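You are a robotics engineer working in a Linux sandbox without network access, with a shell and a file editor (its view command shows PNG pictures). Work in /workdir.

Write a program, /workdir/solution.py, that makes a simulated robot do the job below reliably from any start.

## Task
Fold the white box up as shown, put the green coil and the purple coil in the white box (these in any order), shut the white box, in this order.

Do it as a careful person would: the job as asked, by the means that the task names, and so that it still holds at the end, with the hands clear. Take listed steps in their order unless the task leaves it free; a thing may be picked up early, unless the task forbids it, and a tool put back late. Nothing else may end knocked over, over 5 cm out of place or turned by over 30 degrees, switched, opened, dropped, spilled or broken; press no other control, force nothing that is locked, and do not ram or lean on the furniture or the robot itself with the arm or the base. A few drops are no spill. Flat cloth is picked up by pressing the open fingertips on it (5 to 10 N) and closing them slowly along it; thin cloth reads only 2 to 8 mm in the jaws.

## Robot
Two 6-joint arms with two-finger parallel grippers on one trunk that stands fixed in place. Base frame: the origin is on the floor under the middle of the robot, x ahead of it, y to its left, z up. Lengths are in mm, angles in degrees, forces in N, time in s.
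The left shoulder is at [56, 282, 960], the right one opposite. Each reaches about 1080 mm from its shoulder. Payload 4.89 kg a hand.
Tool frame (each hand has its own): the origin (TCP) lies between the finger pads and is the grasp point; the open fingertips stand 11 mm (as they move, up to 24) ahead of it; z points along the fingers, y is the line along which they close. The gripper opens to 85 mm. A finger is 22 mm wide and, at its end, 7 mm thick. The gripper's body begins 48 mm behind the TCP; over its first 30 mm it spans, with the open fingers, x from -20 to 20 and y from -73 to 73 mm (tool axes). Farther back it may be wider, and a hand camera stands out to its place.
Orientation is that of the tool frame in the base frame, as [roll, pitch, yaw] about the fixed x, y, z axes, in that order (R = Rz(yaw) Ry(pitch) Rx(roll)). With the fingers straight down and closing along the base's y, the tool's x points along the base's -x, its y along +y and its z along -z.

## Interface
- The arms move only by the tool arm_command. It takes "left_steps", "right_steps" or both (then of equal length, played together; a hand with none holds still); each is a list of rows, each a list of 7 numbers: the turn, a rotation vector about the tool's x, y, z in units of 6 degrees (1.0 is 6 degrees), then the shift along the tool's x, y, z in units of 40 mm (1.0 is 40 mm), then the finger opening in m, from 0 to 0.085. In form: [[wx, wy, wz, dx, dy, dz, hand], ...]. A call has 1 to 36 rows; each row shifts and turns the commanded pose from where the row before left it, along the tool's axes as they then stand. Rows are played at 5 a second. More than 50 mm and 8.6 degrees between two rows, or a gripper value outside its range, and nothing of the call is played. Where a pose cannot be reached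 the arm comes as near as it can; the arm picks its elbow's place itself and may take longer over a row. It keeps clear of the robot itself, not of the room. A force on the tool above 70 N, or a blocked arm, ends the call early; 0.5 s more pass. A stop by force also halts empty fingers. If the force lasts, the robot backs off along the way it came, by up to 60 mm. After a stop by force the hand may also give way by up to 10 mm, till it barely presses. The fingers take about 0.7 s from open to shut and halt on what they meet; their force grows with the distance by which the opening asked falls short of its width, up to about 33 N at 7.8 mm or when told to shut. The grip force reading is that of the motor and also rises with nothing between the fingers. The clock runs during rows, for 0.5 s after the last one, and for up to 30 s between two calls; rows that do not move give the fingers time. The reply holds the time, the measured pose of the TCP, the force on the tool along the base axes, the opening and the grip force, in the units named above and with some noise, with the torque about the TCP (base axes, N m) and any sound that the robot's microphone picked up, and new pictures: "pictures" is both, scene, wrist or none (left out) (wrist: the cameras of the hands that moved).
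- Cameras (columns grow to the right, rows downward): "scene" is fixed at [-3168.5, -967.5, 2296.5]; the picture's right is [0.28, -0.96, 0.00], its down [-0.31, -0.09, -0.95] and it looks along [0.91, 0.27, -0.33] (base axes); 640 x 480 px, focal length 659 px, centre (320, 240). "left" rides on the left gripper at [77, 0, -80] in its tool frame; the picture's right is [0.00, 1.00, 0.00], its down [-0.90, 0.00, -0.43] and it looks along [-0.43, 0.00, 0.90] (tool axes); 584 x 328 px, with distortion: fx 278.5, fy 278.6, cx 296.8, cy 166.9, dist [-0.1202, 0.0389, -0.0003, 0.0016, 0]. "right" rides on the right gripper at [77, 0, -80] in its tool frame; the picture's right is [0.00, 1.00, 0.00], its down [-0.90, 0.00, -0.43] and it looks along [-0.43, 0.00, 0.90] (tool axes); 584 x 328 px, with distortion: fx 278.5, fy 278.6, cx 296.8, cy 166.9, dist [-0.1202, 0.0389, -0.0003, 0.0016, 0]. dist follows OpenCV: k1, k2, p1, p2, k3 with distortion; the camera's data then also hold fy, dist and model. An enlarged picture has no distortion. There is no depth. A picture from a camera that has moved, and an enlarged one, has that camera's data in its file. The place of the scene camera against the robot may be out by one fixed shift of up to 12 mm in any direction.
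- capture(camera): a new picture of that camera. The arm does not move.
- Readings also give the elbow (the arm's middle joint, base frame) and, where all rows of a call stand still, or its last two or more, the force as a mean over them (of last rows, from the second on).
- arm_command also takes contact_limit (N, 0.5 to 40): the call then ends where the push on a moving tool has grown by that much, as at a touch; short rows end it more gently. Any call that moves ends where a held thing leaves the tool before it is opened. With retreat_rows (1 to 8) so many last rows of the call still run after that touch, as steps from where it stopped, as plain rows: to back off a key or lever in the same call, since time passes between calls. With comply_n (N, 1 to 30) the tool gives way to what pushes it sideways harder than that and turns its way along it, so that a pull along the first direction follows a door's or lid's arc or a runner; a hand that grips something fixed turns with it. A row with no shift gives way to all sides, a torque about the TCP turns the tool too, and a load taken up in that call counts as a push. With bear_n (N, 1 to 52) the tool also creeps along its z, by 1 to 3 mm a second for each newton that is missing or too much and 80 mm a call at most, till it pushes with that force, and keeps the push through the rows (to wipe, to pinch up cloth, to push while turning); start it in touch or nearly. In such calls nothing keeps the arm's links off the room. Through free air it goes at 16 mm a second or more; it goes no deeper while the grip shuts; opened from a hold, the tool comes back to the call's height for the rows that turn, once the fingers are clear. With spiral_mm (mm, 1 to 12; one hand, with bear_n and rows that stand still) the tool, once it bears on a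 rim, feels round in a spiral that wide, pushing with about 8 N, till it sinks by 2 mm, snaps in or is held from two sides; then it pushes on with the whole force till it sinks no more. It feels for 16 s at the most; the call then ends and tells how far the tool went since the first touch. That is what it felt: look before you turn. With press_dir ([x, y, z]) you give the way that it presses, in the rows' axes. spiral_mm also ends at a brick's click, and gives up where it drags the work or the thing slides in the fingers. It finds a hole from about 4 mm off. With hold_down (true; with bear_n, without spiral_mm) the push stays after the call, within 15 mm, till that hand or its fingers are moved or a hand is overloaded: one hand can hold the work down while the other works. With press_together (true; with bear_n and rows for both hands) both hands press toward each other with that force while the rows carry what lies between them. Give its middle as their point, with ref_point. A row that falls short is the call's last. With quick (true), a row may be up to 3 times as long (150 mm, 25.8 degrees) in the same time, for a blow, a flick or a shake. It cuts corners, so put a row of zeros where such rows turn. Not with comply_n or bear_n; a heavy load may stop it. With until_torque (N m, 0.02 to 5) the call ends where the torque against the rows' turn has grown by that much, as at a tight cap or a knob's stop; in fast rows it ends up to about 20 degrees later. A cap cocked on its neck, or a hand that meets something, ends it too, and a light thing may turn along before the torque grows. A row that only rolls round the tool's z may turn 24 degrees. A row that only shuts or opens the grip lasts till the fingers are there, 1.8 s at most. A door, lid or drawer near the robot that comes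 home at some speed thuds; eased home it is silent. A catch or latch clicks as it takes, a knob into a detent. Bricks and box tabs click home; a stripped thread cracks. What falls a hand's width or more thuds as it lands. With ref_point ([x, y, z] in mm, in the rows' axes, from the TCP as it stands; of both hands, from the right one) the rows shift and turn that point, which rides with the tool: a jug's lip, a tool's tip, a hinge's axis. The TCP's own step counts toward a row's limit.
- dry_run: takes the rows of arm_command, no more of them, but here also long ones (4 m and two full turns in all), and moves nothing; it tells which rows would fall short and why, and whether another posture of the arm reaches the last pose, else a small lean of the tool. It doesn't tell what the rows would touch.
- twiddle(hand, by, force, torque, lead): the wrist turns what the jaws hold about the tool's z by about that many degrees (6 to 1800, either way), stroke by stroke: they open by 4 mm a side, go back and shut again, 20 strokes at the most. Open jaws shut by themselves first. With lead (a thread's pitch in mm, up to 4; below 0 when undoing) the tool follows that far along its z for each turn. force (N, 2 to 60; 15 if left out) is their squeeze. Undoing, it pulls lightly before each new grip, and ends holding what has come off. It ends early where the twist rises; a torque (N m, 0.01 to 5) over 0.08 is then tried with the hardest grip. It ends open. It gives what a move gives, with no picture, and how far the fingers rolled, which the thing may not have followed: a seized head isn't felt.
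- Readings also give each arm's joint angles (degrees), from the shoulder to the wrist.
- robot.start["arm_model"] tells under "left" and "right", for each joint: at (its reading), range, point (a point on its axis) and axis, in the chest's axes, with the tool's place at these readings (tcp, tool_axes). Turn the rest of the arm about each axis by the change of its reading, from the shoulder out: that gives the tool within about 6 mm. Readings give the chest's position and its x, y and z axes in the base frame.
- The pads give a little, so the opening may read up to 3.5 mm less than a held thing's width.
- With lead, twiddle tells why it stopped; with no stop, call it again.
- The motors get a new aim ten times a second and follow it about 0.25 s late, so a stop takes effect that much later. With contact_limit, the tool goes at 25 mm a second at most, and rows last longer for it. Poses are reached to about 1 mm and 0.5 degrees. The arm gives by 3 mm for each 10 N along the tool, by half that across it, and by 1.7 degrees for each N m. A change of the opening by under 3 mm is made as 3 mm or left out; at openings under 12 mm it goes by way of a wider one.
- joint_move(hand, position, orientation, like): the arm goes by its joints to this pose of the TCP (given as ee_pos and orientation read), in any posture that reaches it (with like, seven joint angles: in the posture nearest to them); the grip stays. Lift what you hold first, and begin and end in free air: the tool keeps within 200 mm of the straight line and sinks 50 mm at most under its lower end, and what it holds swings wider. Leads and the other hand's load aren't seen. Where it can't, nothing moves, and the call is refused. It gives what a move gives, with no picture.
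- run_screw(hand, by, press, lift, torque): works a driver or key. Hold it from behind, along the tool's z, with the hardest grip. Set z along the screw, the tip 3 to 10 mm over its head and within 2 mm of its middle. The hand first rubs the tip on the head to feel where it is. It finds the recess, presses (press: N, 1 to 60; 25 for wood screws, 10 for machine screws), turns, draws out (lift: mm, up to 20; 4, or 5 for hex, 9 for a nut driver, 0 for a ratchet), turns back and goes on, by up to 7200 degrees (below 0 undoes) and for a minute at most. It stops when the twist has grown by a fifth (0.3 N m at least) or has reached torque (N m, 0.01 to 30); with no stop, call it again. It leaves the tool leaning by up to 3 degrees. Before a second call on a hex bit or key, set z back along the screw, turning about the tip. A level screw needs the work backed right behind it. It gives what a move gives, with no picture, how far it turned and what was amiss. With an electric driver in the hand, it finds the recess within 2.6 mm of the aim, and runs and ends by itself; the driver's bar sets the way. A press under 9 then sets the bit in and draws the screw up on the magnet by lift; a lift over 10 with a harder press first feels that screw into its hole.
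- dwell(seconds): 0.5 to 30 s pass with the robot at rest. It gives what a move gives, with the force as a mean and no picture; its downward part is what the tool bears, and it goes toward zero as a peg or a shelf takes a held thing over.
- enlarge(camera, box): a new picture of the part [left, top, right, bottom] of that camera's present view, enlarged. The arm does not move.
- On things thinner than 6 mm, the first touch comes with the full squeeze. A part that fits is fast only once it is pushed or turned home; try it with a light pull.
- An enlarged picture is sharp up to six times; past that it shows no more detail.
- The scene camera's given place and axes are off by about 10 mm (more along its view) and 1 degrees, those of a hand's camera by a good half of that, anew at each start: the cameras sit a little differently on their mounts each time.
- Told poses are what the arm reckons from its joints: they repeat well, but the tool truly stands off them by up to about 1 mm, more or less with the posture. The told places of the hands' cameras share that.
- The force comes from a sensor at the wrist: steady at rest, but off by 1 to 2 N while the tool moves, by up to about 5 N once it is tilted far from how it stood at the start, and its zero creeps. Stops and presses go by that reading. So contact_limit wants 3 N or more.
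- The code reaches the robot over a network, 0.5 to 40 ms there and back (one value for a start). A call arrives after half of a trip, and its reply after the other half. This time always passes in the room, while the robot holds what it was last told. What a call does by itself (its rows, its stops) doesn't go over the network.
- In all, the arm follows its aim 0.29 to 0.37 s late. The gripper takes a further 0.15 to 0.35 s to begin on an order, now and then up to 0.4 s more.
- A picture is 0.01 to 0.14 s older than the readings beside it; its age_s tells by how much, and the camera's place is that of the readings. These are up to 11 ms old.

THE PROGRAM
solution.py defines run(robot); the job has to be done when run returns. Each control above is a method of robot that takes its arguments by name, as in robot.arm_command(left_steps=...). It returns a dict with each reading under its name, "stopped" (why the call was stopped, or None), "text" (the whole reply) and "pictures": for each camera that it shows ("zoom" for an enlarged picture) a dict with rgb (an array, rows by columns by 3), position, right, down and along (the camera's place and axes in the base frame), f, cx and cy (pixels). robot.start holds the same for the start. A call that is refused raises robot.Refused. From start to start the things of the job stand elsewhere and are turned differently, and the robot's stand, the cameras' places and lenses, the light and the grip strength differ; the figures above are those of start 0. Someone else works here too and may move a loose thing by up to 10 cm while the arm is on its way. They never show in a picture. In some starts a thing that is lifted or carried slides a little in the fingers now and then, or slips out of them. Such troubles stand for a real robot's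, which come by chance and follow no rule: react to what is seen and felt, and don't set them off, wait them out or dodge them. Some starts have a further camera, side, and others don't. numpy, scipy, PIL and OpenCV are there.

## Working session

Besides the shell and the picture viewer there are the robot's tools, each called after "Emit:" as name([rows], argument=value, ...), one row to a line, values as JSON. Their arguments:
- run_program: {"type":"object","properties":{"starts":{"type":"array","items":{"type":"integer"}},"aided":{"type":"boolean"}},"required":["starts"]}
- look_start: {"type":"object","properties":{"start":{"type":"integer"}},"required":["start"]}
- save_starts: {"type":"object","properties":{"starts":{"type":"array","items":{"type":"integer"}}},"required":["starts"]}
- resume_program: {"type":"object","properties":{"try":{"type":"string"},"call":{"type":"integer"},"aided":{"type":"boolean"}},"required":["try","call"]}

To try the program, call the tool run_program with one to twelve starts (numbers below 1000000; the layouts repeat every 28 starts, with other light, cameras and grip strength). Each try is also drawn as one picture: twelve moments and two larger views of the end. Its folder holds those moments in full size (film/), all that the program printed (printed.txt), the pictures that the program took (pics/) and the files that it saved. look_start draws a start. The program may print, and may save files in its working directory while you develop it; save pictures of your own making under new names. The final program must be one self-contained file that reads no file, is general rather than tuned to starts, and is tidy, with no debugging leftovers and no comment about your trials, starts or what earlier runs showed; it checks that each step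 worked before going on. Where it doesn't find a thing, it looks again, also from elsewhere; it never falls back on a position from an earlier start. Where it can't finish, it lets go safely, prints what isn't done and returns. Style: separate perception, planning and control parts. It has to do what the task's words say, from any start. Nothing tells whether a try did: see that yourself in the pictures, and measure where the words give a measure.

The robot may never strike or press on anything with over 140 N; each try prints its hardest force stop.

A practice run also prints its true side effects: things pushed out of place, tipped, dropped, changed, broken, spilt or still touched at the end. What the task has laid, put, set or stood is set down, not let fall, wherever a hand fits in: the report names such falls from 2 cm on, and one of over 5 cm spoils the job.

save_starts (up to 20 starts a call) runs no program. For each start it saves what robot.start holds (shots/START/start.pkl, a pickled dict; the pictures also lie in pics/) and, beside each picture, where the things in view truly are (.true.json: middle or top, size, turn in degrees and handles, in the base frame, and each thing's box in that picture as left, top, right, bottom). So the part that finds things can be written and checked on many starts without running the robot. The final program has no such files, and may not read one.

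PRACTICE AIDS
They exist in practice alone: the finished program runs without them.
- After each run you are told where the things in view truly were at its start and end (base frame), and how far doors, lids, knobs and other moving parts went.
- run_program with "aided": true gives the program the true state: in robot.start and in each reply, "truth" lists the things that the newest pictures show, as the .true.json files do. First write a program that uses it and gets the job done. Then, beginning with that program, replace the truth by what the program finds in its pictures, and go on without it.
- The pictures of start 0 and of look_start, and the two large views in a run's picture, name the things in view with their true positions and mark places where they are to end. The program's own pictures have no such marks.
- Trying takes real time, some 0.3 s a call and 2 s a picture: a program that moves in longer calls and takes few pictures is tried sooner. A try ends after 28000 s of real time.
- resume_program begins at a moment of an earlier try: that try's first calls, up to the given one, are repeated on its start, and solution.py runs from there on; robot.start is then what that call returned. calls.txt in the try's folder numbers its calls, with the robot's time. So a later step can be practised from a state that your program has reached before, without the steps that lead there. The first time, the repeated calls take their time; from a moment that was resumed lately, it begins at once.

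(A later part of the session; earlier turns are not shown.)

```bash
cd /workdir && cat src/c_perception.py src/d_planning.py
```

```text
# -------------------------------------------------------------- perception

CELL = 4  # mm per pixel of a map of the table
MAP_X, MAP_Y = np.meshgrid(np.arange(400., 1200, CELL), np.arange(-500., 800, CELL), indexing="ij")
COIL_HUES = {"green": (70, 180), "purple": (245, 345)}
BARE = 0.28  # most that a place may look like card if it lies beyond an edge
DOUBT = 250  # area of picture, as mm2 on the table, that has to speak against an expected fold
FINE = 4  # how many times finer than a picture the silhouette is drawn
EDGE_GLOW = 0.3  # pixels by which white card looks larger than it is
Sighting = namedtuple("Sighting", "box folds support evidence mounts")


def sample(image, pixels):
    """The image at any array of pixel positions."""
    flat = pixels.reshape(len(pixels), -1, 2).astype(np.float32)
    return cv2.remap(image, flat, None, cv2.INTER_LINEAR, borderMode=cv2.BORDER_REPLICATE).reshape(pixels.shape[:-1])


class View:
    """A picture of a hand's camera. mount is how that camera sits off its told place."""

    def __init__(self, hand, picture, poses, mount):
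        self.hand, self.picture, self.mount = hand, picture, mount
        self.spheres = [np.concatenate(part) for part in zip(*map(hand_spheres, poses))]
        self.rgb = picture["rgb"].astype(np.float32)
        red, least = self.rgb[..., 0], self.rgb.min(axis=2)
        self.wood = (red > 50) & (self.rgb[..., 2] < 0.7 * red)
        tint = np.median(least[self.wood] / red[self.wood]) if self.wood.any() else 0.5
        self.card = cv2.GaussianBlur(least - tint * red, (0, 0), 0.6)  # zero on wood, whether lit or shaded
        self.card /= np.percentile(self.card, 98)

    def place(self):
        told = np.column_stack([self.picture[axis] for axis in ("right", "down", "along")])
        return (self.picture["position"] + told @ self.mount[:3],
                told @ Rotation.from_rotvec(self.mount[3:], degrees=True).as_matrix())

    def lens(self):
        c = self.picture
        return (np.array([[c["f"], 0, c["cx"]], [0, c.get("fy", c["f"]), c["cy"]], [0, 0, 1]]),
                vec(*c.get("dist", [0] * 5)))

    def project(self, points):
        (position, axes), (K, (k1, k2, p1, p2, k3)) = self.place(), self.lens()
        local = (points - position) @ axes
        x, y = np.moveaxis(np.clip(local[..., :2] / np.maximum(local[..., 2:], 1), -3, 3), -1, 0)
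        r = x * x + y * y
        scale = 1 + r * (k1 + r * (k2 + r * k3))
        return np.stack([K[0, 0] * (x * scale + 2 * p1 * x * y + p2 * (r + 2 * x * x)) + K[0, 2],
                         K[1, 1] * (y * scale + 2 * p2 * x * y + p1 * (r + 2 * y * y)) + K[1, 2]], axis=-1)

    def cast(self, points, height):
        """Where the lines of sight through these points meet a level."""
        eye = self.place()[0]
        return eye + (points - eye) * (eye[2] - height) / (eye[2] - points[..., 2:])

    def unproject(self, pixel, height):
        eye, axes = self.place()
        ray = cv2.undistortPoints(vec(*pixel).reshape(1, 1, 2), *self.lens()).ravel()
        return self.cast(eye + axes @ vec(*ray, 1), height)

    def sees(self, points, margin=4):
        """Which points are in the picture and behind neither hand."""
        eye, pixels = self.place()[0], self.project(points)
        seen = np.all((pixels > margin) & (pixels < vec(*self.card.shape[::-1]) - 1 - margin), axis=-1)
        length = np.linalg.norm(points - eye, axis=-1)
        rays = (points - eye) / length[..., None]
        for centre, radius in zip(self.spheres[0] - eye, self.spheres[1]):
            seen &= np.linalg.norm(rays * np.clip(rays @ centre, 0, length)[..., None] - centre, axis=-1) > radius
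        return seen

    def slopes(self, image, height, blur):
        """How the image changes along x and y on the map of a level; zero where that is not seen."""
        points = np.stack([MAP_X, MAP_Y, np.full_like(MAP_X, height)], axis=-1)
        seen = cv2.erode(self.sees(points).astype(np.uint8), np.ones((3, 3)))
        slopes = np.clip(np.gradient(cv2.GaussianBlur(sample(image, self.project(points)), (0, 0), 0.7)), -0.2, 0.2)
        return [cv2.GaussianBlur(slope * seen, (0, 0), blur) for slope in slopes]


def search_box(view, folds, near, yaws, heights):
    """The rough place of the box: where the picture turns to card all round its outline."""
    best, size = (-np.inf, None), 95
    for height in heights:
        along_x, along_y = view.slopes(view.card, height, 1.5)
        inflow = -(np.gradient(along_x, axis=0) + np.gradient(along_y, axis=1))
        inflow = np.pad(inflow, size).astype(np.float32)
        for yaw in yaws:
            box, shape = BoxFrame(*near[:2], height, yaw), np.zeros((2 * size + 1,) * 2, np.float32)
            for corners in panel_corners(box, folds):
                cells = (view.cast(corners, height) - box.origin)[:, 1::-1] / CELL + size
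                cv2.fillPoly(shape, [np.round(cells).astype(np.int32)], 1)
            _, score, _, (column, row) = cv2.minMaxLoc(cv2.matchTemplate(inflow, shape, cv2.TM_CCORR))
            if score > best[0]:
                best = score, BoxFrame(MAP_X[row, column], MAP_Y[row, column], height, yaw)
    return best[1]


class Outline:
    """Points on the box's silhouette in a view, and the picture's edges next to them."""

    def __init__(self, view, box, folds, reach):
        self.view, self.rims, self.steep = view, {}, {}
        places, covered = panel_places(box, folds), np.zeros(np.multiply(view.card.shape, FINE), np.uint8)
        for name, panel in PANELS.items():
            R, p = places[name]
            facing = unit(view.place()[0] - R @ panel.corners.mean(axis=0) - p) @ R[:, 2]
            corners = panel.corners + 1.5 * np.sign(facing) * Z
            rim = np.concatenate([np.linspace(a, b, 2 * count + 1)[1::2]
                                  for a, b in zip(corners, np.roll(corners, -1, axis=0))
                                  if (count := int(np.linalg.norm(b - a) / 5))])
            pixels = view.project(rim @ R.T + p)
            cv2.fillPoly(covered, [np.round(pixels * FINE).astype(np.int32)], 1)
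            if abs(facing) > 0.1:  # a panel that is seen edge-on shows no white face
                self.rims[name] = rim, pixels
            if abs(facing) < 0.25:  # its brown core blurs the edges next to it
                self.steep[name] = pixels
        self.names, self.flat, self.normals, self.edges, self.found = self.match(places, covered, reach)

    def match(self, places, covered, reach):
        parts = []
        for name, (rim, pixels) in self.rims.items():
            before, after = pixels - np.roll(pixels, 1, axis=0), np.roll(pixels, -1, axis=0) - pixels
            spacing = np.linalg.norm(after, axis=1)
            before, after = (d / (np.linalg.norm(d, axis=1)[:, None] + 1e-9) for d in (before, after))
            normals = (before + after)[:, ::-1] * (0.5, -0.5)
            ahead, behind = (sample(covered, FINE * (pixels + side * normals))
                             | sample(covered, FINE * (pixels + 3 * side * normals)) for side in (1, -1))
            normals[ahead > behind] *= -1
            keep = (ahead != behind) & (np.sum(before * after, axis=1) > 0.98) & (spacing > 1.5)
            keep &= self.view.sees(rim @ places[name][0].T + places[name][1])
            for other in self.steep.keys() - {name}:
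                keep &= np.linalg.norm(pixels[:, None] - self.steep[other], axis=2).min(axis=1) > 4
            parts.append((np.full(keep.sum(), name), rim[keep], pixels[keep], normals[keep]))
        names, flat, pixels, normals = map(np.concatenate, zip(*parts))
        if not len(names):
            return names, flat, normals, pixels, np.zeros(0, bool)
        offsets = np.arange(-reach - 1, reach + 1.1, 0.25)
        profile = sample(self.view.card, pixels[:, None] + offsets[:, None] * normals[:, None])
        drop, offsets = profile[:, :-8] - profile[:, 8:], offsets[4:-4]
        peak = np.argmax(drop * (1 - 0.3 * (offsets / reach) ** 2), axis=1)
        strength = drop[np.arange(len(peak)), peak]
        weights = np.maximum(drop - 0.6 * strength[:, None], 0) * (abs(offsets - offsets[peak, None]) < 1.6) + 1e-9
        edges = pixels + normals * (weights @ offsets / weights.sum(axis=1) - EDGE_GLOW)[:, None]
        beyond = sample(self.view.card, (edges + 2.5 * normals)[:, None])[:, 0]
        return names, flat, normals, edges, (strength > 0.07) & (beyond < BARE) & (abs(offsets[peak]) < reach)

    def misses(self, places):
        """How far the picture's edges lie off the silhouette, in pixels."""
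        points = np.empty_like(self.flat)
        for name in PANELS:
            mine = self.names == name
            points[mine] = self.flat[mine] @ places[name][0].T + places[name][1]
        return np.sum((self.edges - self.view.project(points)) * self.normals, axis=1)

    def hits(self, places, tolerance=1.5):
        return self.found & (abs(self.misses(places)) < tolerance)


def fit_box(views, box, folds, loose=(), calibrate=False):
    """Fits the box's place and the loose folds to the views; if asked, the table's height and the mounts too."""
    mounts = {view.hand: view.mount for view in views}
    start = vec(*box.origin, box.yaw, *[folds[name] for name in loose], *np.concatenate(list(mounts.values())))
    spread = vec(50, 50, 30 * calibrate, 20, *[15] * len(loose), *[5, 5, 15, 0.7, 0.7, 0.7] * len(mounts))
    spread[4 + len(loose):] *= calibrate
    free = spread > 0

    def unpack(steps):
        values = start.copy()
        values[free] += steps * spread[free]
        mounts.update(zip(mounts, values[4 + len(loose):].reshape(-1, 6)))
        for view in views:
            view.mount = mounts[view.hand]
        return BoxFrame(*values[:4]), {**folds, **dict(zip(loose, values[4:]))}

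    def residuals(steps):
        places = panel_places(*unpack(steps))
        misses = np.concatenate([outline.misses(places)[outline.found] for outline in outlines])
        return np.concatenate([misses / (1 + (misses / tolerance) ** 2) ** 0.35, steps])

    steps = np.zeros(free.sum())
    for reach in (20, 12, 6, 3, 3) if calibrate else (10, 6, 3, 3):
        outlines, tolerance = [Outline(view, *unpack(steps), reach) for view in views], reach / 5
        steps = least_squares(residuals, steps, method="lm", diff_step=1e-4, max_nfev=8 * (len(steps) + 1)).x
    box, folds = unpack(steps)
    places = panel_places(box, folds)
    hits = np.concatenate([outline.hits(places) for outline in outlines])
    return Sighting(box, folds, hits.sum() / max(len(hits), 50), hits.sum() - 2 * np.sum(~hits), mounts)


def search_folds(view, box, folds, before):
    """The rough angles of folds that were worked on: those that cover the most card and the least else.

    Of angles that look alike, the expected one goes first and the one from before second.
    """
    size, cell = 200, 2
    ticks = np.arange(-size, size) * cell
    points = box.origin + np.stack(np.meshgrid(ticks, ticks, [0]), axis=-1)[:, :, 0]
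    likeness = np.clip(sample(view.card, view.project(points)) / BARE - 1, -1, 1) * view.sees(points)

    def score(trial):
        shape = np.zeros(likeness.shape, np.uint8)
        for corners in panel_corners(box, trial):
            cells = (view.cast(corners, box.origin[2]) - box.origin)[:, :2] / cell + size
            cv2.fillPoly(shape, [np.round(16 * cells).astype(np.int32)], 1, shift=4)
        return cell ** 2 * likeness[shape > 0].sum() - sum(doubt(name, trial[name]) for name in before)

    def doubt(name, angle):
        if angle in (folds[name], before[name]):
            return 0 if angle == folds[name] else DOUBT / 2
        return DOUBT + 3 * min(abs(angle - folds[name]), abs(angle - before[name]))

    best = folds
    for name in before:
        pair = [name, *[child for child in before if PANELS[child].parent == name][:1]]
        options = product(*[(folds[each], before[each], *range(0, 96, 6)) for each in pair])
        best = max(({**best, **dict(zip(pair, angles))} for angles in options), key=score)
    return best


def measure_box(view, box, folds, before):
    """Fits the box and the folds that were worked on: as expected, or otherwise if that suits the edges better."""
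    expected = fit_box([view], box, folds, before)
    other = fit_box([view], expected.box, search_folds(view, expected.box, folds, before), before)
    return max(other, expected, key=lambda sighting: sighting.evidence)


def find_table_edge(views, height):
    """The table's near edge, as x at y = 0 and slope: the longest step from dark floor to wood."""
    rise = sum(view.slopes(np.log(view.rgb[..., 0] + 10), height, 0.5)[0] for view in views)
    ys, xs, best = np.arange(-200., 600, 2 * CELL), np.arange(450., 800), (-np.inf, 0, 0)
    for slope in np.arange(-0.15, 0.15, 0.005):
        rows, columns = np.broadcast_arrays(xs[:, None] + slope * ys - MAP_X[0, 0], ys - MAP_Y[0, 0])
        scores = sample(rise, np.stack([columns, rows], axis=-1) / CELL).mean(axis=1)
        best = max(best, (scores.max(), xs[scores.argmax()], slope))
    return best[1:]


def is_bare_table(views, point, radius):
    """Whether a view shows nothing but table round a point."""
    patch = point + np.array([(r * cos(a), r * sin(a), 0) for r in (radius / 2, radius) for a in range(0, 360, 30)])
    return any(view.sees(patch).all() and sample(view.wood.astype(np.float32), view.project(patch)).mean() > 0.9
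               for view in views)


def find_coil(view, colour, floor):
    """The point on a level on which the coil of a colour lies, or None."""
    hue, saturation, value = cv2.split(cv2.cvtColor(cv2.GaussianBlur(view.rgb, (0, 0), 0.8), cv2.COLOR_RGB2HSV))
    low, high = COIL_HUES[colour]
    mask = ((hue > low) & (hue < high) & (saturation > 0.22) & (value > 12)).astype(np.uint8)
    count, labels = cv2.connectedComponents(cv2.morphologyEx(mask, cv2.MORPH_OPEN, np.ones((3, 3))))
    coil = np.array([(25 * cos(a), 25 * sin(a), w) for a in range(0, 360, 15) for w in (15, COIL_HEIGHT)])
    found = []
    for label in range(1, count):
        pixels = np.argwhere(labels == label)[:, ::-1].astype(np.float32)
        blob = cv2.moments(cv2.convexHull(pixels))
        if blob["m00"] < 60 or len(pixels) < 0.4 * blob["m00"]:
            continue
        centre = aim = vec(blob["m10"], blob["m01"]) / blob["m00"]
        for _ in range(4):
            place = view.unproject(aim, floor)
            model = cv2.moments(cv2.convexHull(view.project(place + coil).astype(np.float32)))
            aim = aim + centre - vec(model["m10"], model["m01"]) / max(model["m00"], 1)
        share = blob["m00"] / max(model["m00"], 1)
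        if 0.4 < share < 1.7:
            found.append((abs(np.log(share)), place))
    return min(found, key=lambda each: each[0])[1] if found else None


class Eyes:
    """Points the hands' cameras and takes their pictures."""

    SIGHT = vec(-sin(18), 0, cos(18))  # in tool axes; it clears the fingers

    def __init__(self, arms):
        self.arms = arms
        self.mounts = {hand: np.zeros(6) for hand in HANDS}

    def take(self, hand):
        picture = self.arms.robot.capture(camera=hand)["pictures"][hand]
        return View(hand, picture, [self.arms.pose(each) for each in HANDS], self.mounts[hand])

    def look(self, hand, target, yaw=0, tilt=0, distance=360):
        """A view of a target, from nearer to the arm's base where the wanted viewpoint is too far out."""
        R = turn(Z, yaw) @ turn(Y, tilt) @ DOWN
        eye = target - distance * R @ self.SIGHT
        outward = (eye - ARM_BASES[hand]) * (1, 1, 0)
        eye -= unit(outward) * max(0, np.linalg.norm(outward) - 720)
        R = Rotation.from_rotvec(np.cross(R @ self.SIGHT, unit(target - eye))).as_matrix() @ R
        pose = Pose(eye - R @ CAMERA, R, 85)
        self.arms.rise(hand, min(pose.p[2], target[2] + 240))
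        self.arms.go(hand, pose, settle=2)
        return self.take(hand)

# ---------------------------------------------------------------- planning

PIVOT = 50  # v of the point by which the box is slid and about which it is turned
FOLLOW = 0.6  # share of a swing of the fingertips that the card follows
HOVER = 105  # height from which a hand comes down on the table


def can_work(hand, pose):
    """Whether a hand reaches a pose at the table from above, with its wrist clear of what stands beside the table."""
    low, high = (forearm_end(hand, shifted(pose, height * Z)) for height in (0, HOVER))
    room = np.hypot(max(low[2] - pose.p[2] - 110, 0), max(min(low[1] + 285, 690 - low[1]), 0))
    return room > 65 and max(np.linalg.norm(end - ARM_BASES[hand]) for end in (low, high)) < 810


def reaching(hand, point, lean, aside=0):
    """Tool axes of a hand that leans back toward its arm's base, or to one side of that, to reach farther."""
    back = turn(Z, aside) @ toward_base(hand, point)
    return tool_axes(leaning(back, lean), back)


def dragging_axes(hand, points):
    """The most upright tool axes with which the fingertips reach all these points."""
    options = [DOWN] + [reaching(hand, np.mean(points, axis=0), lean) for lean in (10, 20, 30)]
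    return next((R for R in options if all(can_work(hand, tips_at(point, R)) for point in points)), options[-1])


def inside_edge(edge, point):
    """How far behind the table's near edge a point lies."""
    return point[0] - edge[0] - edge[1] * point[1]


def working_place(edge, height):
    """Where both arms reach all round the box while its near panels jut over the table's edge."""
    y = 100
    return BoxFrame(edge[0] + edge[1] * y + 55, y, height, 0)


def is_at(box, goal, distance, angle):
    return level_distance(box.at(0, PIVOT), goal.at(0, PIVOT)) < distance and abs(box.yaw - goal.yaw) < angle


def box_about(pivot, yaw):
    return BoxFrame(*(pivot - turn(Z, yaw) @ (PIVOT * Y)), yaw)


def sliding_route(box, goal):
    """The box's places on its way to a goal: it is first slid there and then turned."""
    start, end = box.at(0, PIVOT), goal.at(0, PIVOT)
    return ([box_about(pivot, box.yaw) for pivot in np.linspace(start, end, 12)]
            + [box_about(end, yaw) for yaw in np.linspace(box.yaw, goal.yaw, 24)])


def slide_path(box, goal):
    """The fingertips' way to slide the box; they go past the goal, as they slip a little on the card."""
    start, way = box.at(0, PIVOT), goal.at(0, PIVOT) - box.at(0, PIVOT)
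    return [start, start + 1.12 * way + 2.5 * unit(way)]


def swing_path(box):
    """How to turn the box toward yaw 0 by its far end: the hand, its fingertips' way and the yaw to expect."""
    end = 1 if box.yaw < 0 else -1
    bearing = box.yaw + 90 * end
    hand, zone = ("left", (-45, 103)) if bearing > -22 else ("right", (-103, 0))
    last = np.clip(bearing + end * min(abs(box.yaw) / FOLLOW + 2, 70), *zone)
    bearings = np.linspace(bearing, last, 2 + int(abs(last - bearing) / 2.5))
    return hand, [box.at(0, PIVOT) + 170 * turn(Z, each) @ X for each in bearings], box.yaw + FOLLOW * (last - bearing)


def in_the_way(point, route, extra=0):
    """Whether a coil there is swept by the blank on its route, or by the hands at work at its end."""
    def near(box, margin):
        u, v, _ = box.local(point)
        return abs(u) < 128 + margin and abs(v - BLANK_MIDDLE) < 250 + margin

    return any(near(box, 50 + extra) for box in route) or near(route[-1], 85 + extra)


def around_coil(place, R, grip=85):
    """The hand with the lowest corner of its pads just above the floor when they are shut on a coil at a place."""
    lowest = (finger_reach(COIL_WIDTH) * R[2, 2] - 11 * abs(R[2, 0])) * Z
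    ahead = 17 * R[:, 2] * (1, 1, 0)
    return Pose(place + 3 * Z - lowest - ahead, R, grip)


def is_handy(place):
    """Whether the right hand can take a coil there from straight above."""
    return can_work("right", around_coil(place, DOWN))


def can_grip(hand, place, R, others):
    pose = around_coil(place, R)
    camera = pose.p + R @ CAMERA
    return can_work(hand, pose) and all(np.linalg.norm(camera - other) > 70 for other in others)


def coil_grasp(coil, others, box, walls):
    """The hand and tool axes with which to take a coil."""
    def room(yaw):
        """The gap between the open fingers and what is nearest to them, as far as it matters."""
        fingers = [coil + side * 49 * turn(Z, yaw) @ Y for side in (1, -1)]
        gaps = [level_distance(finger, other) - COIL_WIDTH / 2 for finger in fingers for other in others]
        gaps += [abs(abs(box.local(finger)[:2]).max() - 74) - 5 for finger in fingers if walls]
        return min([25, *gaps])

    if is_handy(coil):
        return "right", turn(Z, max((0, 30, -30, 60, -60, 90, -90), key=room)) @ DOWN
    options = [(lean + abs(aside) / 5, "right", lean, aside) for lean in range(5, 51, 5) for aside in range(0, -50, -5)]
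    options += [(lean + (40 if walls else 5), "left", lean, 0) for lean in range(15, 46, 5)]
    for _, hand, lean, aside in sorted(options):
        if can_grip(hand, coil, reaching(hand, coil, lean, aside), others):
            return hand, reaching(hand, coil, lean, aside)
    raise Failure("a coil is out of reach")


def spot_aside(coil, others, hand, R, route, edge, is_bare):
    """A free and handy spot for a coil that is held with these tool axes, and the axes with which to set it down."""
    def gap(spot):
        return min([110, *[level_distance(spot, other) for other in others]])

    spots = [vec(edge[0] + x, y, coil[2]) for x in range(45, 321, 15) for y in range(-215, 100, 15)]
    for spot in sorted(spots, key=lambda each: level_distance(each, coil) - 10 * gap(each)):
        if (gap(spot) > 80 and is_handy(spot + 12 * X) and not in_the_way(spot, route, 10)
                and (level_distance(spot, coil) < 80 or is_bare(spot))):
            for yaw in sorted(range(-80, 81, 20), key=abs):
                if can_grip(hand, spot, turn(Z, yaw) @ R, others):
                    return spot, turn(Z, yaw) @ R
    raise Failure("there is no free spot for a coil")


def place_in_box(box, others):
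    """The place on the box's floor that is farthest from what is in it already."""
    places = [box.at(u, 3, 3) for u in (32, -32)]
    return max(places, key=lambda place: min([200, *[level_distance(place, other) for other in others]]))


def is_in_box(box, coil):
    return abs(box.local(coil)[:2]).max() < 55
```

```bash
cd /workdir && cat src/e_skills.py
```

```text
# ------------------------------------------------------------------ skills

CLEAR = 120  # TCP height over the table at which a hand passes over the open box
CLAMP_U = -28  # where along the front wall the right hand works
ASIDE = {"left": vec(540, 450, 0), "right": vec(500, -340, 0)}


class Hands:
    """Moves that all handgrips share. self.box is where the box was last seen."""

    def __init__(self, arms):
        self.arms, self.box = arms, None

    def lift_clear(self, hand, height=CLEAR):
        self.arms.rise(hand, self.box.origin[2] + height)

    def park(self, hand):
        pose = Pose(ASIDE[hand] + (self.box.origin[2] + 260) * Z, DOWN, 85)
        if level_distance(self.arms.pose(hand).p, pose.p) > 5:
            self.lift_clear(hand, 230)
            self.arms.go(hand, pose)

    def park_both(self):
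        for hand in self.highest_first():
            self.park(hand)

    def highest_first(self):
        return sorted(HANDS, key=lambda hand: -self.arms.pose(hand).p[2])

    def withdraw(self, hand):
        """Takes a hand away from wherever it was stopped; a coil in its jaws is first set down."""
        arms = self.arms
        arms.resync(hand)
        if arms.aim[hand].grip == 0 and arms.opening(hand) > 0.6 * COIL_WIDTH:
            arms.move(hand, shifted(arms.aim[hand], -100 * Z), contact_limit=5, step=5)
        if 2 < arms.opening(hand) < 80:
            arms.move(hand, arms.aim[hand]._replace(grip=min(arms.opening(hand) + 18, 85)), settle=3)
        self.park(hand)

    def come_down(self, hand, pose, height=CLEAR):
        """Crosses over at a safe height and comes straight down to a pose, feeling for anything in the way."""
        arms, table = self.arms, self.box.origin[2]
        self.lift_clear(hand, height)
        above = shifted(pose, max(0, table + height - pose.p[2]) * Z)
        start = arms.aim[hand].p
        arms.arrive(hand, shifted(above, (start - above.p) * (0.35, 0.35, start[2] > above.p[2])), above)
        arms.go(hand, pose, contact_limit=12)

    def hold_down(self, hand, u, v, newtons=35, side=None):
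        """Pins the card to the table with the shut fingers, leaning out of the other hand's way."""
        if side is None:
            side = self.box.V if hand == "left" else -self.box.V
        self.come_down(hand, tips_at(self.box.at(u, v, 14), tool_axes(leaning(side, 32), side - Z)))
        self.arms.press(hand, newtons, keep=True)

    def drag(self, hand, points, newtons):
        """Takes the card along a way on the table, by the friction of the shut fingertips."""
        R = dragging_axes(hand, points)
        poses = [tips_at(point + 12 * Z, R) for point in points]
        self.come_down(hand, poses[0])
        self.arms.press(hand, newtons)
        sink = (self.arms.aim[hand].p - poses[0].p) * Z
        self.arms.press(hand, newtons, *[shifted(pose, sink) for pose in poses], step=8, settle=2)
        self.lift_clear(hand)

    def slide(self, goal):
        self.park("right")
        self.drag("left", slide_path(self.box, goal), 14)
        self.box = box_about(goal.at(0, PIVOT), self.box.yaw)

    def swing(self):
        """Turns the box by one end while the other hand holds its pivot."""
        hand, points, yaw = swing_path(self.box)
        self.park_both()
        self.hold_down(other_hand(hand), 0, PIVOT, 7, vec(-0.4, 1 if hand == "right" else -1, 0))
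        self.drag(hand, points, 22)
        self.box = box_about(self.box.at(0, PIVOT), yaw)
        self.park_both()

    def push_edge(self, hand, outward, newtons):
        """Brings the fingers up against a card's edge and pushes on it. Returns the force reading before."""
        arms = self.arms
        zero = arms.force(hand)
        if not arms.move(hand, shifted(arms.aim[hand], -20 * outward), contact_limit=4, step=2):
            raise Failure("no card edge where one should be")
        sag = 0.45 * (outward @ X) + 0.1  # a push along x also makes the arm give upward
        for _ in range(4):
            missing = newtons - (arms.force(hand) - zero) @ outward
            if missing < 2:
                break
            arms.go(hand, shifted(arms.aim[hand], -missing / 2.6 * (outward + sag * Z)), step=2.5, settle=2)
        return zero

    def lift_edge(self, hand, hinge, outward, length, R, on_table):
        """Presses the shut fingers' side on a flat panel's edge and swings it up by friction, slowly at first.

        Returns the hinge as the touch has placed it and the height of the fingertips.
        """
        arms = self.arms
        for newtons in (14, 17, 20):
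            beside = self.beside(hinge, outward, R)
            self.come_down(hand, beside(length + 8, 6), 50 if newtons > 14 else CLEAR)
            if on_table:
                arms.move(hand, beside(length + 8, -6), contact_limit=4, step=1.5)
            else:
                arms.go(hand, beside(length + 8, -3), settle=2)
            zero = self.push_edge(hand, outward, newtons)
            start, edge = arms.aim[hand], arms.pose(hand).p
            hinge = hinge + outward * ((edge - beside(length, 0).p) @ outward)
            radius = length - (edge - start.p) @ outward - 1
            arms.go(hand, *[shifted(start, outward * (radius * cos(a) - radius - 1) + Z * radius * sin(a))
                            for a in (*range(1, 16), *range(16, 28, 2), *range(28, 49, 4))])
            if (arms.force(hand) - zero) @ (outward + Z) > 3.5:
                return hinge, arms.aim[hand].p[2] - beside(0, 0).p[2]
        raise Failure("the card's edge slips off the fingers")

    @staticmethod
    def beside(hinge, outward, R):
        """Poses of the upright shut fingers, by the gap from a hinge to their side and the height of their tips."""
        return lambda gap, height: tips_at(hinge + outward * (gap + 11) + height * Z, R)

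    def fold(self, hand, hinge, outward, length, angle, R, now=0, on_table=True):
        """Folds a panel over from the angle at which it stands now, and lets the crease set."""
        arms, lever = self.arms, length - 10
        if now < 30:
            hinge, lowest = self.lift_edge(hand, hinge, outward, length, R, on_table)
        else:
            lowest = length * sin(min(now, 62)) - 12
            self.come_down(hand, self.beside(hinge, outward, R)(length + 8, lowest))
        beside = self.beside(hinge, outward, R)

        def pushing(a):
            if a <= 90:
                return beside(length * cos(a) + 1.5 * sin(a), max(lowest, length * sin(a) - 8.5))
            return beside(lever * cos(a) + 1.5 * sin(a), 1.5 + lever * sin(a) - 1.5 * cos(a))

        arms.go(hand, *map(pushing, np.linspace(62, angle, 14)), contact_limit=35)
        arms.wait(8)
        arms.go(hand, *map(pushing, np.linspace(angle, 70, 8)))
        self.lift_clear(hand)

    def clamp_pose(self, grip):
        """The jaws astride the finished front wall, with the hand leaning toward the robot."""
        box = self.box
        return tips_at(box.at(CLAMP_U, -73.1, 33), tool_axes(leaning(-box.U, 50), -box.U - Z))._replace(grip=grip)

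    def clamp_front(self):
        self.come_down("right", self.clamp_pose(30))
        self.arms.set_grip("right", 0)
        if not 6 < self.arms.opening("right") < 13:
            raise Failure("the front wall is not in the jaws")

    def unclamp_front(self):
        arms = self.arms
        arms.set_grip("right", 30)
        arms.go("right", shifted(arms.aim["right"], -70 * arms.aim["right"].R[:, 2]))


class TraySkills(Hands):
    """Handgrips that make the tray."""

    def fold_side(self, which, angle, now):
        box, a = self.box, SIGNS[which]
        self.fold("left", box.at(a * 76.5, 35), a * box.U, 51, angle, DOWN, now, on_table=a > 0)

    def fold_ear(self, hand, which, end, side, start=-45, seconds=0.5):
        """Sweeps an ear round against the inside of its side, which stands at an angle, and holds it there."""
        box, a, b = self.box, SIGNS[which], SIGNS[end]
        up, inward = box.way(a * cos(side), 0, sin(side)), box.way(-a * sin(side), 0, cos(side))

        def pushing(ear):
            along, normal = b * box.V * cos(ear) + inward * sin(ear), b * box.V * sin(ear) - inward * cos(ear)
            R = tool_axes(-Z - normal * np.interp(ear, [60, 120], [0, 0.14]), -box.U)
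            thickness = 1.5 - (FINGER_HULL @ R.T @ normal).min()
            return tips_at(box.at(a * 76.5, b * 73.2, 1.5) + 13 * up + 42 * along + thickness * normal, R)

        self.come_down(hand, pushing(start))
        self.arms.go(hand, *map(pushing, np.arange(162, start, -9)[::-1]), contact_limit=20)
        self.arms.wait(seconds)
        self.arms.go(hand, *map(pushing, np.linspace(162, 60, 10)))
        self.lift_clear(hand)

    def on_inner_wall(self, wall, roll, along):
        """A point on the inner wall's outer face and its normal, by the front wall's angle and the roll over its top."""
        way = lambda a: self.box.way(0, -cos(a), sin(a))
        normal = way(wall + roll - 90)
        return (self.box.at(0, -76.5, 1.5) + 51.2 * way(wall) + 6.8 * way(wall + roll / 2)
                + along * way(wall + roll) + 1.5 * normal), normal

    def raise_front(self, hand):
        """Creases the front wall and the inner wall so that they stay up far enough to get behind them."""
        arms, box = self.arms, self.box
        self.lift_edge(hand, box.at(0, -131.2), -box.V, 51.5, tool_axes(-Z, -box.V), on_table=True)
        arms.go(hand, shifted(arms.aim[hand], 10 * Z), shifted(arms.aim[hand], 18 * Z - 25 * box.V), step=5)
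        R = tool_axes(leaning(-box.V, 15), -box.V)

        def pushing(wall, roll):
            if wall + roll < 75:
                point = self.on_inner_wall(wall, roll, 48.1)[0] + 13 * R[:, 2]
            else:
                point = self.on_inner_wall(wall, roll, 36)[0]
            point[2] = max(point[2], box.origin[2] + 7)
            return tips_at(point + 11 * R[:, 0], R)

        arms.go(hand, shifted(pushing(0, 10), -12 * box.V))
        arms.go(hand, *[pushing(0, roll) for roll in range(10, 43, 8)],
                *[pushing(wall, 42) for wall in np.linspace(5, 92, 18)], pushing(92, 51), pushing(92, 60), settle=3)
        arms.go(hand, *[pushing(*angles) for angles in np.linspace((92, 60), (25, 10), 12)])

    def hold_back_ears(self, hand):
        """Holds the box by the tops of its back ears, and draws these together to stand the sides upright."""
        arms, box = self.arms, self.box
        self.come_down(hand, tips_at(box.at(0, 76, 64), tool_axes(-Z, box.V), 85))
        arms.press(hand, 8)
        arms.press(hand, 20, arms.aim[hand]._replace(grip=74), settle=8, keep=True)

    def rolling(self, wall, roll, grip=None):
        """The inner finger against the inner wall while the outer finger backs the front wall."""
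        box = self.box
        lean = min(35, (180 - roll) / 2)
        R, inward = tool_axes(leaning(-box.V, lean), -box.U), box.way(0, cos(lean), sin(lean))
        point, normal = self.on_inner_wall(wall, roll, np.interp(roll, [90, 150], [35, 32]))
        point += CLAMP_U * box.U
        tip = point - min((inward * y - R[:, 2] * z for y, z in FINGER_SIDE), key=lambda corner: corner @ normal)
        grip = grip or (box.local(tip)[1] + 78) / cos(lean)
        return tips_at(tip - inward * grip / 2, R, grip)

    def tip_front_over(self, hand):
        """Stands the front wall up and tips the inner wall in over the front ears."""
        wide = self.rolling(90, 90).grip
        start = self.rolling(26, 5, wide)
        self.come_down(hand, shifted(start, -60 * start.R[:, 2]))
        self.arms.go(hand, *[self.rolling(*angles, wide) for angles in np.linspace((26, 5), (90, 30), 12)],
                     *[self.rolling(90, roll, wide) for roll in range(35, 91, 5)], settle=2)
        self.arms.go(hand, *[self.rolling(90, roll) for roll in range(94, 111, 4)])

    def catch_front(self, hand):
        """Gets the jaws round a front wall that was rolled before and has sprung back."""
        end = self.rolling(90, 110)
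        inward = end.R[:, 1] * np.sign(end.R[:, 1] @ self.box.V)
        outer_tip = end.p + end.R[:, 2] * finger_reach(end.grip) - inward * end.grip / 2
        closing = [tips_at(outer_tip + inward * grip / 2, end.R, grip) for grip in np.linspace(85, end.grip, 8)]
        self.come_down(hand, shifted(closing[0], -55 * self.box.V))
        self.arms.go(hand, *closing, step=6, settle=2)

    def roll_front(self, hand):
        """Rolls the inner wall down over the front ears, till it and the front wall are between the jaws."""
        for rolls in (range(114, 131, 4), range(134, 151, 4), range(153, 166, 3), range(168, 177, 2)):
            self.arms.go(hand, *[self.rolling(90, roll) for roll in rolls], settle=2)

    def bear_on_top(self, hand, newtons):
        """Pushes straight down, with no push to the side, till the hand bears with a force or something clicks."""
        arms = self.arms
        for _ in range(12):
            force = arms.force(hand)
            if force[2] > newtons - 2 or self.is_locked():
                return
            down = min((newtons - force[2]) / 2.3, 6)
            aside = force / 4 + (force[2] > 3) * 0.2 * down * toward_base(hand, arms.aim[hand].p)
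            if arms.move(hand, shifted(arms.aim[hand], aside * (1, 1, 0) - down * Z), step=3, settle=2):
                return

    def lock_front(self):
        """Drives the inner wall's tabs home: the right jaws bring them over their slots, the left hand presses."""
        arms, box = self.arms, self.box
        arms.set_grip("right", 18)
        arms.go("right", self.clamp_pose(18), settle=2)
        for u in (35, 22, 42, 28):
            for _ in range(3):
                arms.set_grip("right", 0)
                if arms.opening("right") < 10:
                    break
                arms.set_grip("right", 15)
            above = tips_at(box.at(u, -69, 64), tool_axes(-Z, box.V))
            self.come_down("left", above, 100)
            self.bear_on_top("left", 42)
            arms.move("right", arms.aim["right"]._replace(grip=14), settle=3)
            self.bear_on_top("left", 64)
            arms.go("left", above)
            if self.is_locked():
                return
        raise Failure("the tabs did not click home")

    def is_locked(self):
        return "click" in self.arms.sounds


class LidSkills(Hands):
    """Handgrips on the lid."""

    def fold_flap(self, angle, now):
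        box = self.box
        self.fold("left", box.at(0, 270.5), box.V, 42.5, angle, tool_axes(-Z, box.V), now)

    def fold_wing(self, which, angle, now):
        box, a = self.box, SIGNS[which]
        self.fold("left", box.at(a * 72, 222), a * box.U, 43, angle, DOWN, now, on_table=a > 0)

    def on_lid(self, wall, lid, along, inward, u=0):
        """A point on the lid when the back wall and the lid are folded by these angles."""
        box = self.box
        way = lambda a: box.way(0, cos(a), sin(a))
        return box.at(u, 76.5, 1.5) + 51.2 * way(wall) + along * way(wall + lid) + inward * way(wall + lid + 90)

    def raise_lid(self, hand):
        """Stands the back wall and the lid up by the far wing and lets the crease set."""
        arms, box = self.arms, self.box

        def holding(wall, grip=0, back=0):
            lengthwise, inward = box.way(0, cos(wall), sin(wall)), box.way(0, -sin(wall), cos(wall))
            wing = inward * cos(7) - box.U * sin(7)
            R = tool_axes(-wing * cos(50) - lengthwise * sin(50), lengthwise)
            return Pose(self.on_lid(wall, 0, 85, 0, 72) + 22 * wing - R[:, 2] * (12 + back), R, grip)

        self.come_down(hand, holding(0, 26, 50))
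        arms.go(hand, holding(0, 26), contact_limit=12)
        arms.set_grip(hand, 0)
        arms.go(hand, *map(holding, np.linspace(6, 90, 15)))
        arms.wait(6)
        arms.go(hand, *map(holding, np.linspace(84, 48, 7)))
        arms.set_grip(hand, 26)
        arms.go(hand, holding(48, 26, 70))

    def behind_lid(self, point, lean, grip=0):
        """The hand leaning back, with the tip of its front finger's pad on a point."""
        box = self.box
        R = tool_axes(leaning(box.V, lean), -box.U)
        return tips_at(point + grip / 2 * box.way(0, cos(lean), -sin(lean)), R, grip)

    def pushing_lid(self, wall, lid, along, grip=0, lean=25):
        """The front finger against the outside of the lid, or against its free end while it leans far back."""
        slope = 180 - wall - lid - lean
        if slope > 90:
            R = self.behind_lid(self.box.origin, lean).R
            back = self.box.way(0, cos(lean), -sin(lean))
            return self.behind_lid(self.on_lid(wall, lid, 143, 0) + (143 - along) * R[:, 2] + 14.5 * back, lean)
        bulge = max(y * sin(slope) - z * cos(slope) for y, z in FINGER_SIDE)
        return self.behind_lid(self.on_lid(wall, lid, along, -1.5 - bulge), lean, grip)

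    def straddling(self, lid):
        """The open hand with one fingertip behind the back wall and the other on the lid."""
        slope, grip = 90 - lid, np.interp(lid, [52, 70, 90], [80, 74, 68])
        lean = slope + np.degrees(np.arcsin((1.5 - 2.5 * sin(slope) + 14 * cos(slope)) / grip))
        return self.behind_lid(self.box.at(0, 79, 38.7) - grip * self.box.way(0, cos(lean), -sin(lean)), lean, grip)

    def in_front(self, point):
        """The shut fingers, leaning forward, against a point from the front."""
        return touching(point, -self.box.V, tool_axes(leaning(-self.box.V, 39), -self.box.U))

    def on_flap(self, lid, flap):
        along, outward = (self.box.way(0, cos(90 + lid + a), sin(90 + lid + a)) for a in (flap, flap - 90))
        return self.in_front(self.on_lid(90, lid, 143, 0) + 26 * along + 1.5 * outward)

    def bring_lid_over(self, wall, lid):
        """Pushes the lid up and over the clamped tray, and ends astride the lid and the back wall."""
        arms, wall, lid = self.arms, min(wall, 90) - 12, np.clip(lid, 0, 52)
        stations = [(max(a, wall), max(b, lid)) for a, b in ((0, 0), (60, 3), (85, 8), (90, 35), (90, 52))]
        self.come_down("left", self.pushing_lid(*stations[0], 124), 210)
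        arms.go("left", *[self.pushing_lid(*angles, 124) for a, b in zip(stations, stations[1:])
                          for angles in np.linspace(a, b, 6)[1:]], settle=2)
        arms.go("left", self.pushing_lid(90, 52, 67), step=10)
        arms.go("left", *[self.pushing_lid(90, 52, 67, grip) for grip in range(8, 81, 8)], settle=3)
        arms.go("left", self.pushing_lid(90, 52, 68, 80, 38), self.straddling(52), self.straddling(54), settle=2)

    def tuck_flap(self):
        """The left hand lowers the lid while the right hand steers the flap in behind the front wall."""
        arms, box = self.arms, self.box
        front = lambda v, w: self.in_front(box.at(0, v, w))
        arms.go("right", shifted(arms.aim["right"], -100 * box.V))
        arms.arrive("right", front(-115, 28))
        arms.go("right", front(-78, 28), step=6, settle=2)
        arms.go("left", *map(self.straddling, (58, 64, 70)), settle=2)
        arms.go("right", front(-100, 28), front(-100, 85), self.on_flap(70, 55))
        arms.go("right", *[self.on_flap(70, flap) for flap in range(62, 111, 6)], settle=2)
        arms.go("right", self.on_flap(73, 113), settle=2)
        for lid in (76, 83):
            arms.go("left", self.straddling(lid), settle=2)
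        arms.go("right", front(-100, 70), front(-160, 70))
        for lid in (86, 90, 91):
            arms.go("left", self.straddling(lid), settle=2)
        arms.wait(6)
        arms.go("left", shifted(arms.aim["left"], 15 * Z + 3 * box.V), step=4)

    def press_lid(self, hand):
        """Pushes the lid's front down level with the walls and lets the creases set."""
        self.come_down(hand, tips_at(self.box.at(0, -35, 56), DOWN), 150)
        self.arms.wait(8)
        self.lift_clear(hand)

    def push_back(self, hand, distance):
        """Pushes the finished box away from the table's edge by its near side."""
        beside = self.beside(self.box.at(-78, 0), -self.box.U, DOWN)
        self.come_down(hand, beside(12, 20))
        self.arms.go(hand, beside(-distance, 20), contact_limit=10)
        self.arms.go(hand, beside(15 - distance, 20))
        self.box = BoxFrame(*self.box.at(distance, 0), self.box.yaw)


class CoilSkills(Hands):
    """Handgrips on a coil. Its place is the point of the floor under its middle."""

    def hover_over(self, hand, place, R):
        self.come_down(hand, shifted(around_coil(place, R), HOVER * Z), 130)

    def holds_coil(self, hand):
        return self.arms.opening(hand) > 0.6 * COIL_WIDTH

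    def sink_over(self, hand, place, R):
        """Lowers the open jaws round a coil. Returns whether they met nothing."""
        pose = around_coil(place, R)
        self.arms.go(hand, shifted(pose, 60 * Z), settle=1)
        return not self.arms.move(hand, pose, contact_limit=8)

    def bring_down(self, hand, pose, height):
        """Carries a coil at a height to over a pose and lowers it by touch. Returns whether it got down there."""
        arms, above = self.arms, shifted(pose, height * Z)
        for goal, options in ((shifted(arms.aim[hand], (above.p - arms.aim[hand].p) * Z), {}), (above, {"settle": 1}),
                              (shifted(pose, -6 * Z), {"contact_limit": 5, "step": 5})):
            arms.move(hand, goal, **options)
            if not self.holds_coil(hand):
                raise Failure("the coil is not in the jaws")
        return arms.pose(hand).p[2] < pose.p[2] + 18

    def carry_coil(self, hand, place, R, height):
        """Grips the coil between the open jaws and sets it down at a place, or back if something is in the way."""
        arms = self.arms
        arms.set_grip(hand, 0)
        start = arms.aim[hand]
        arrived = self.bring_down(hand, around_coil(place, R, 0), height + self.box.origin[2] - place[2])
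        if not arrived:
            self.bring_down(hand, start, height + 15)
        arms.set_grip(hand, 70)
        self.lift_clear(hand, 130)
        if not arrived:
            raise Failure("the coil came down on something")


class Skills(TraySkills, LidSkills, CoilSkills):
    """All handgrips."""
```

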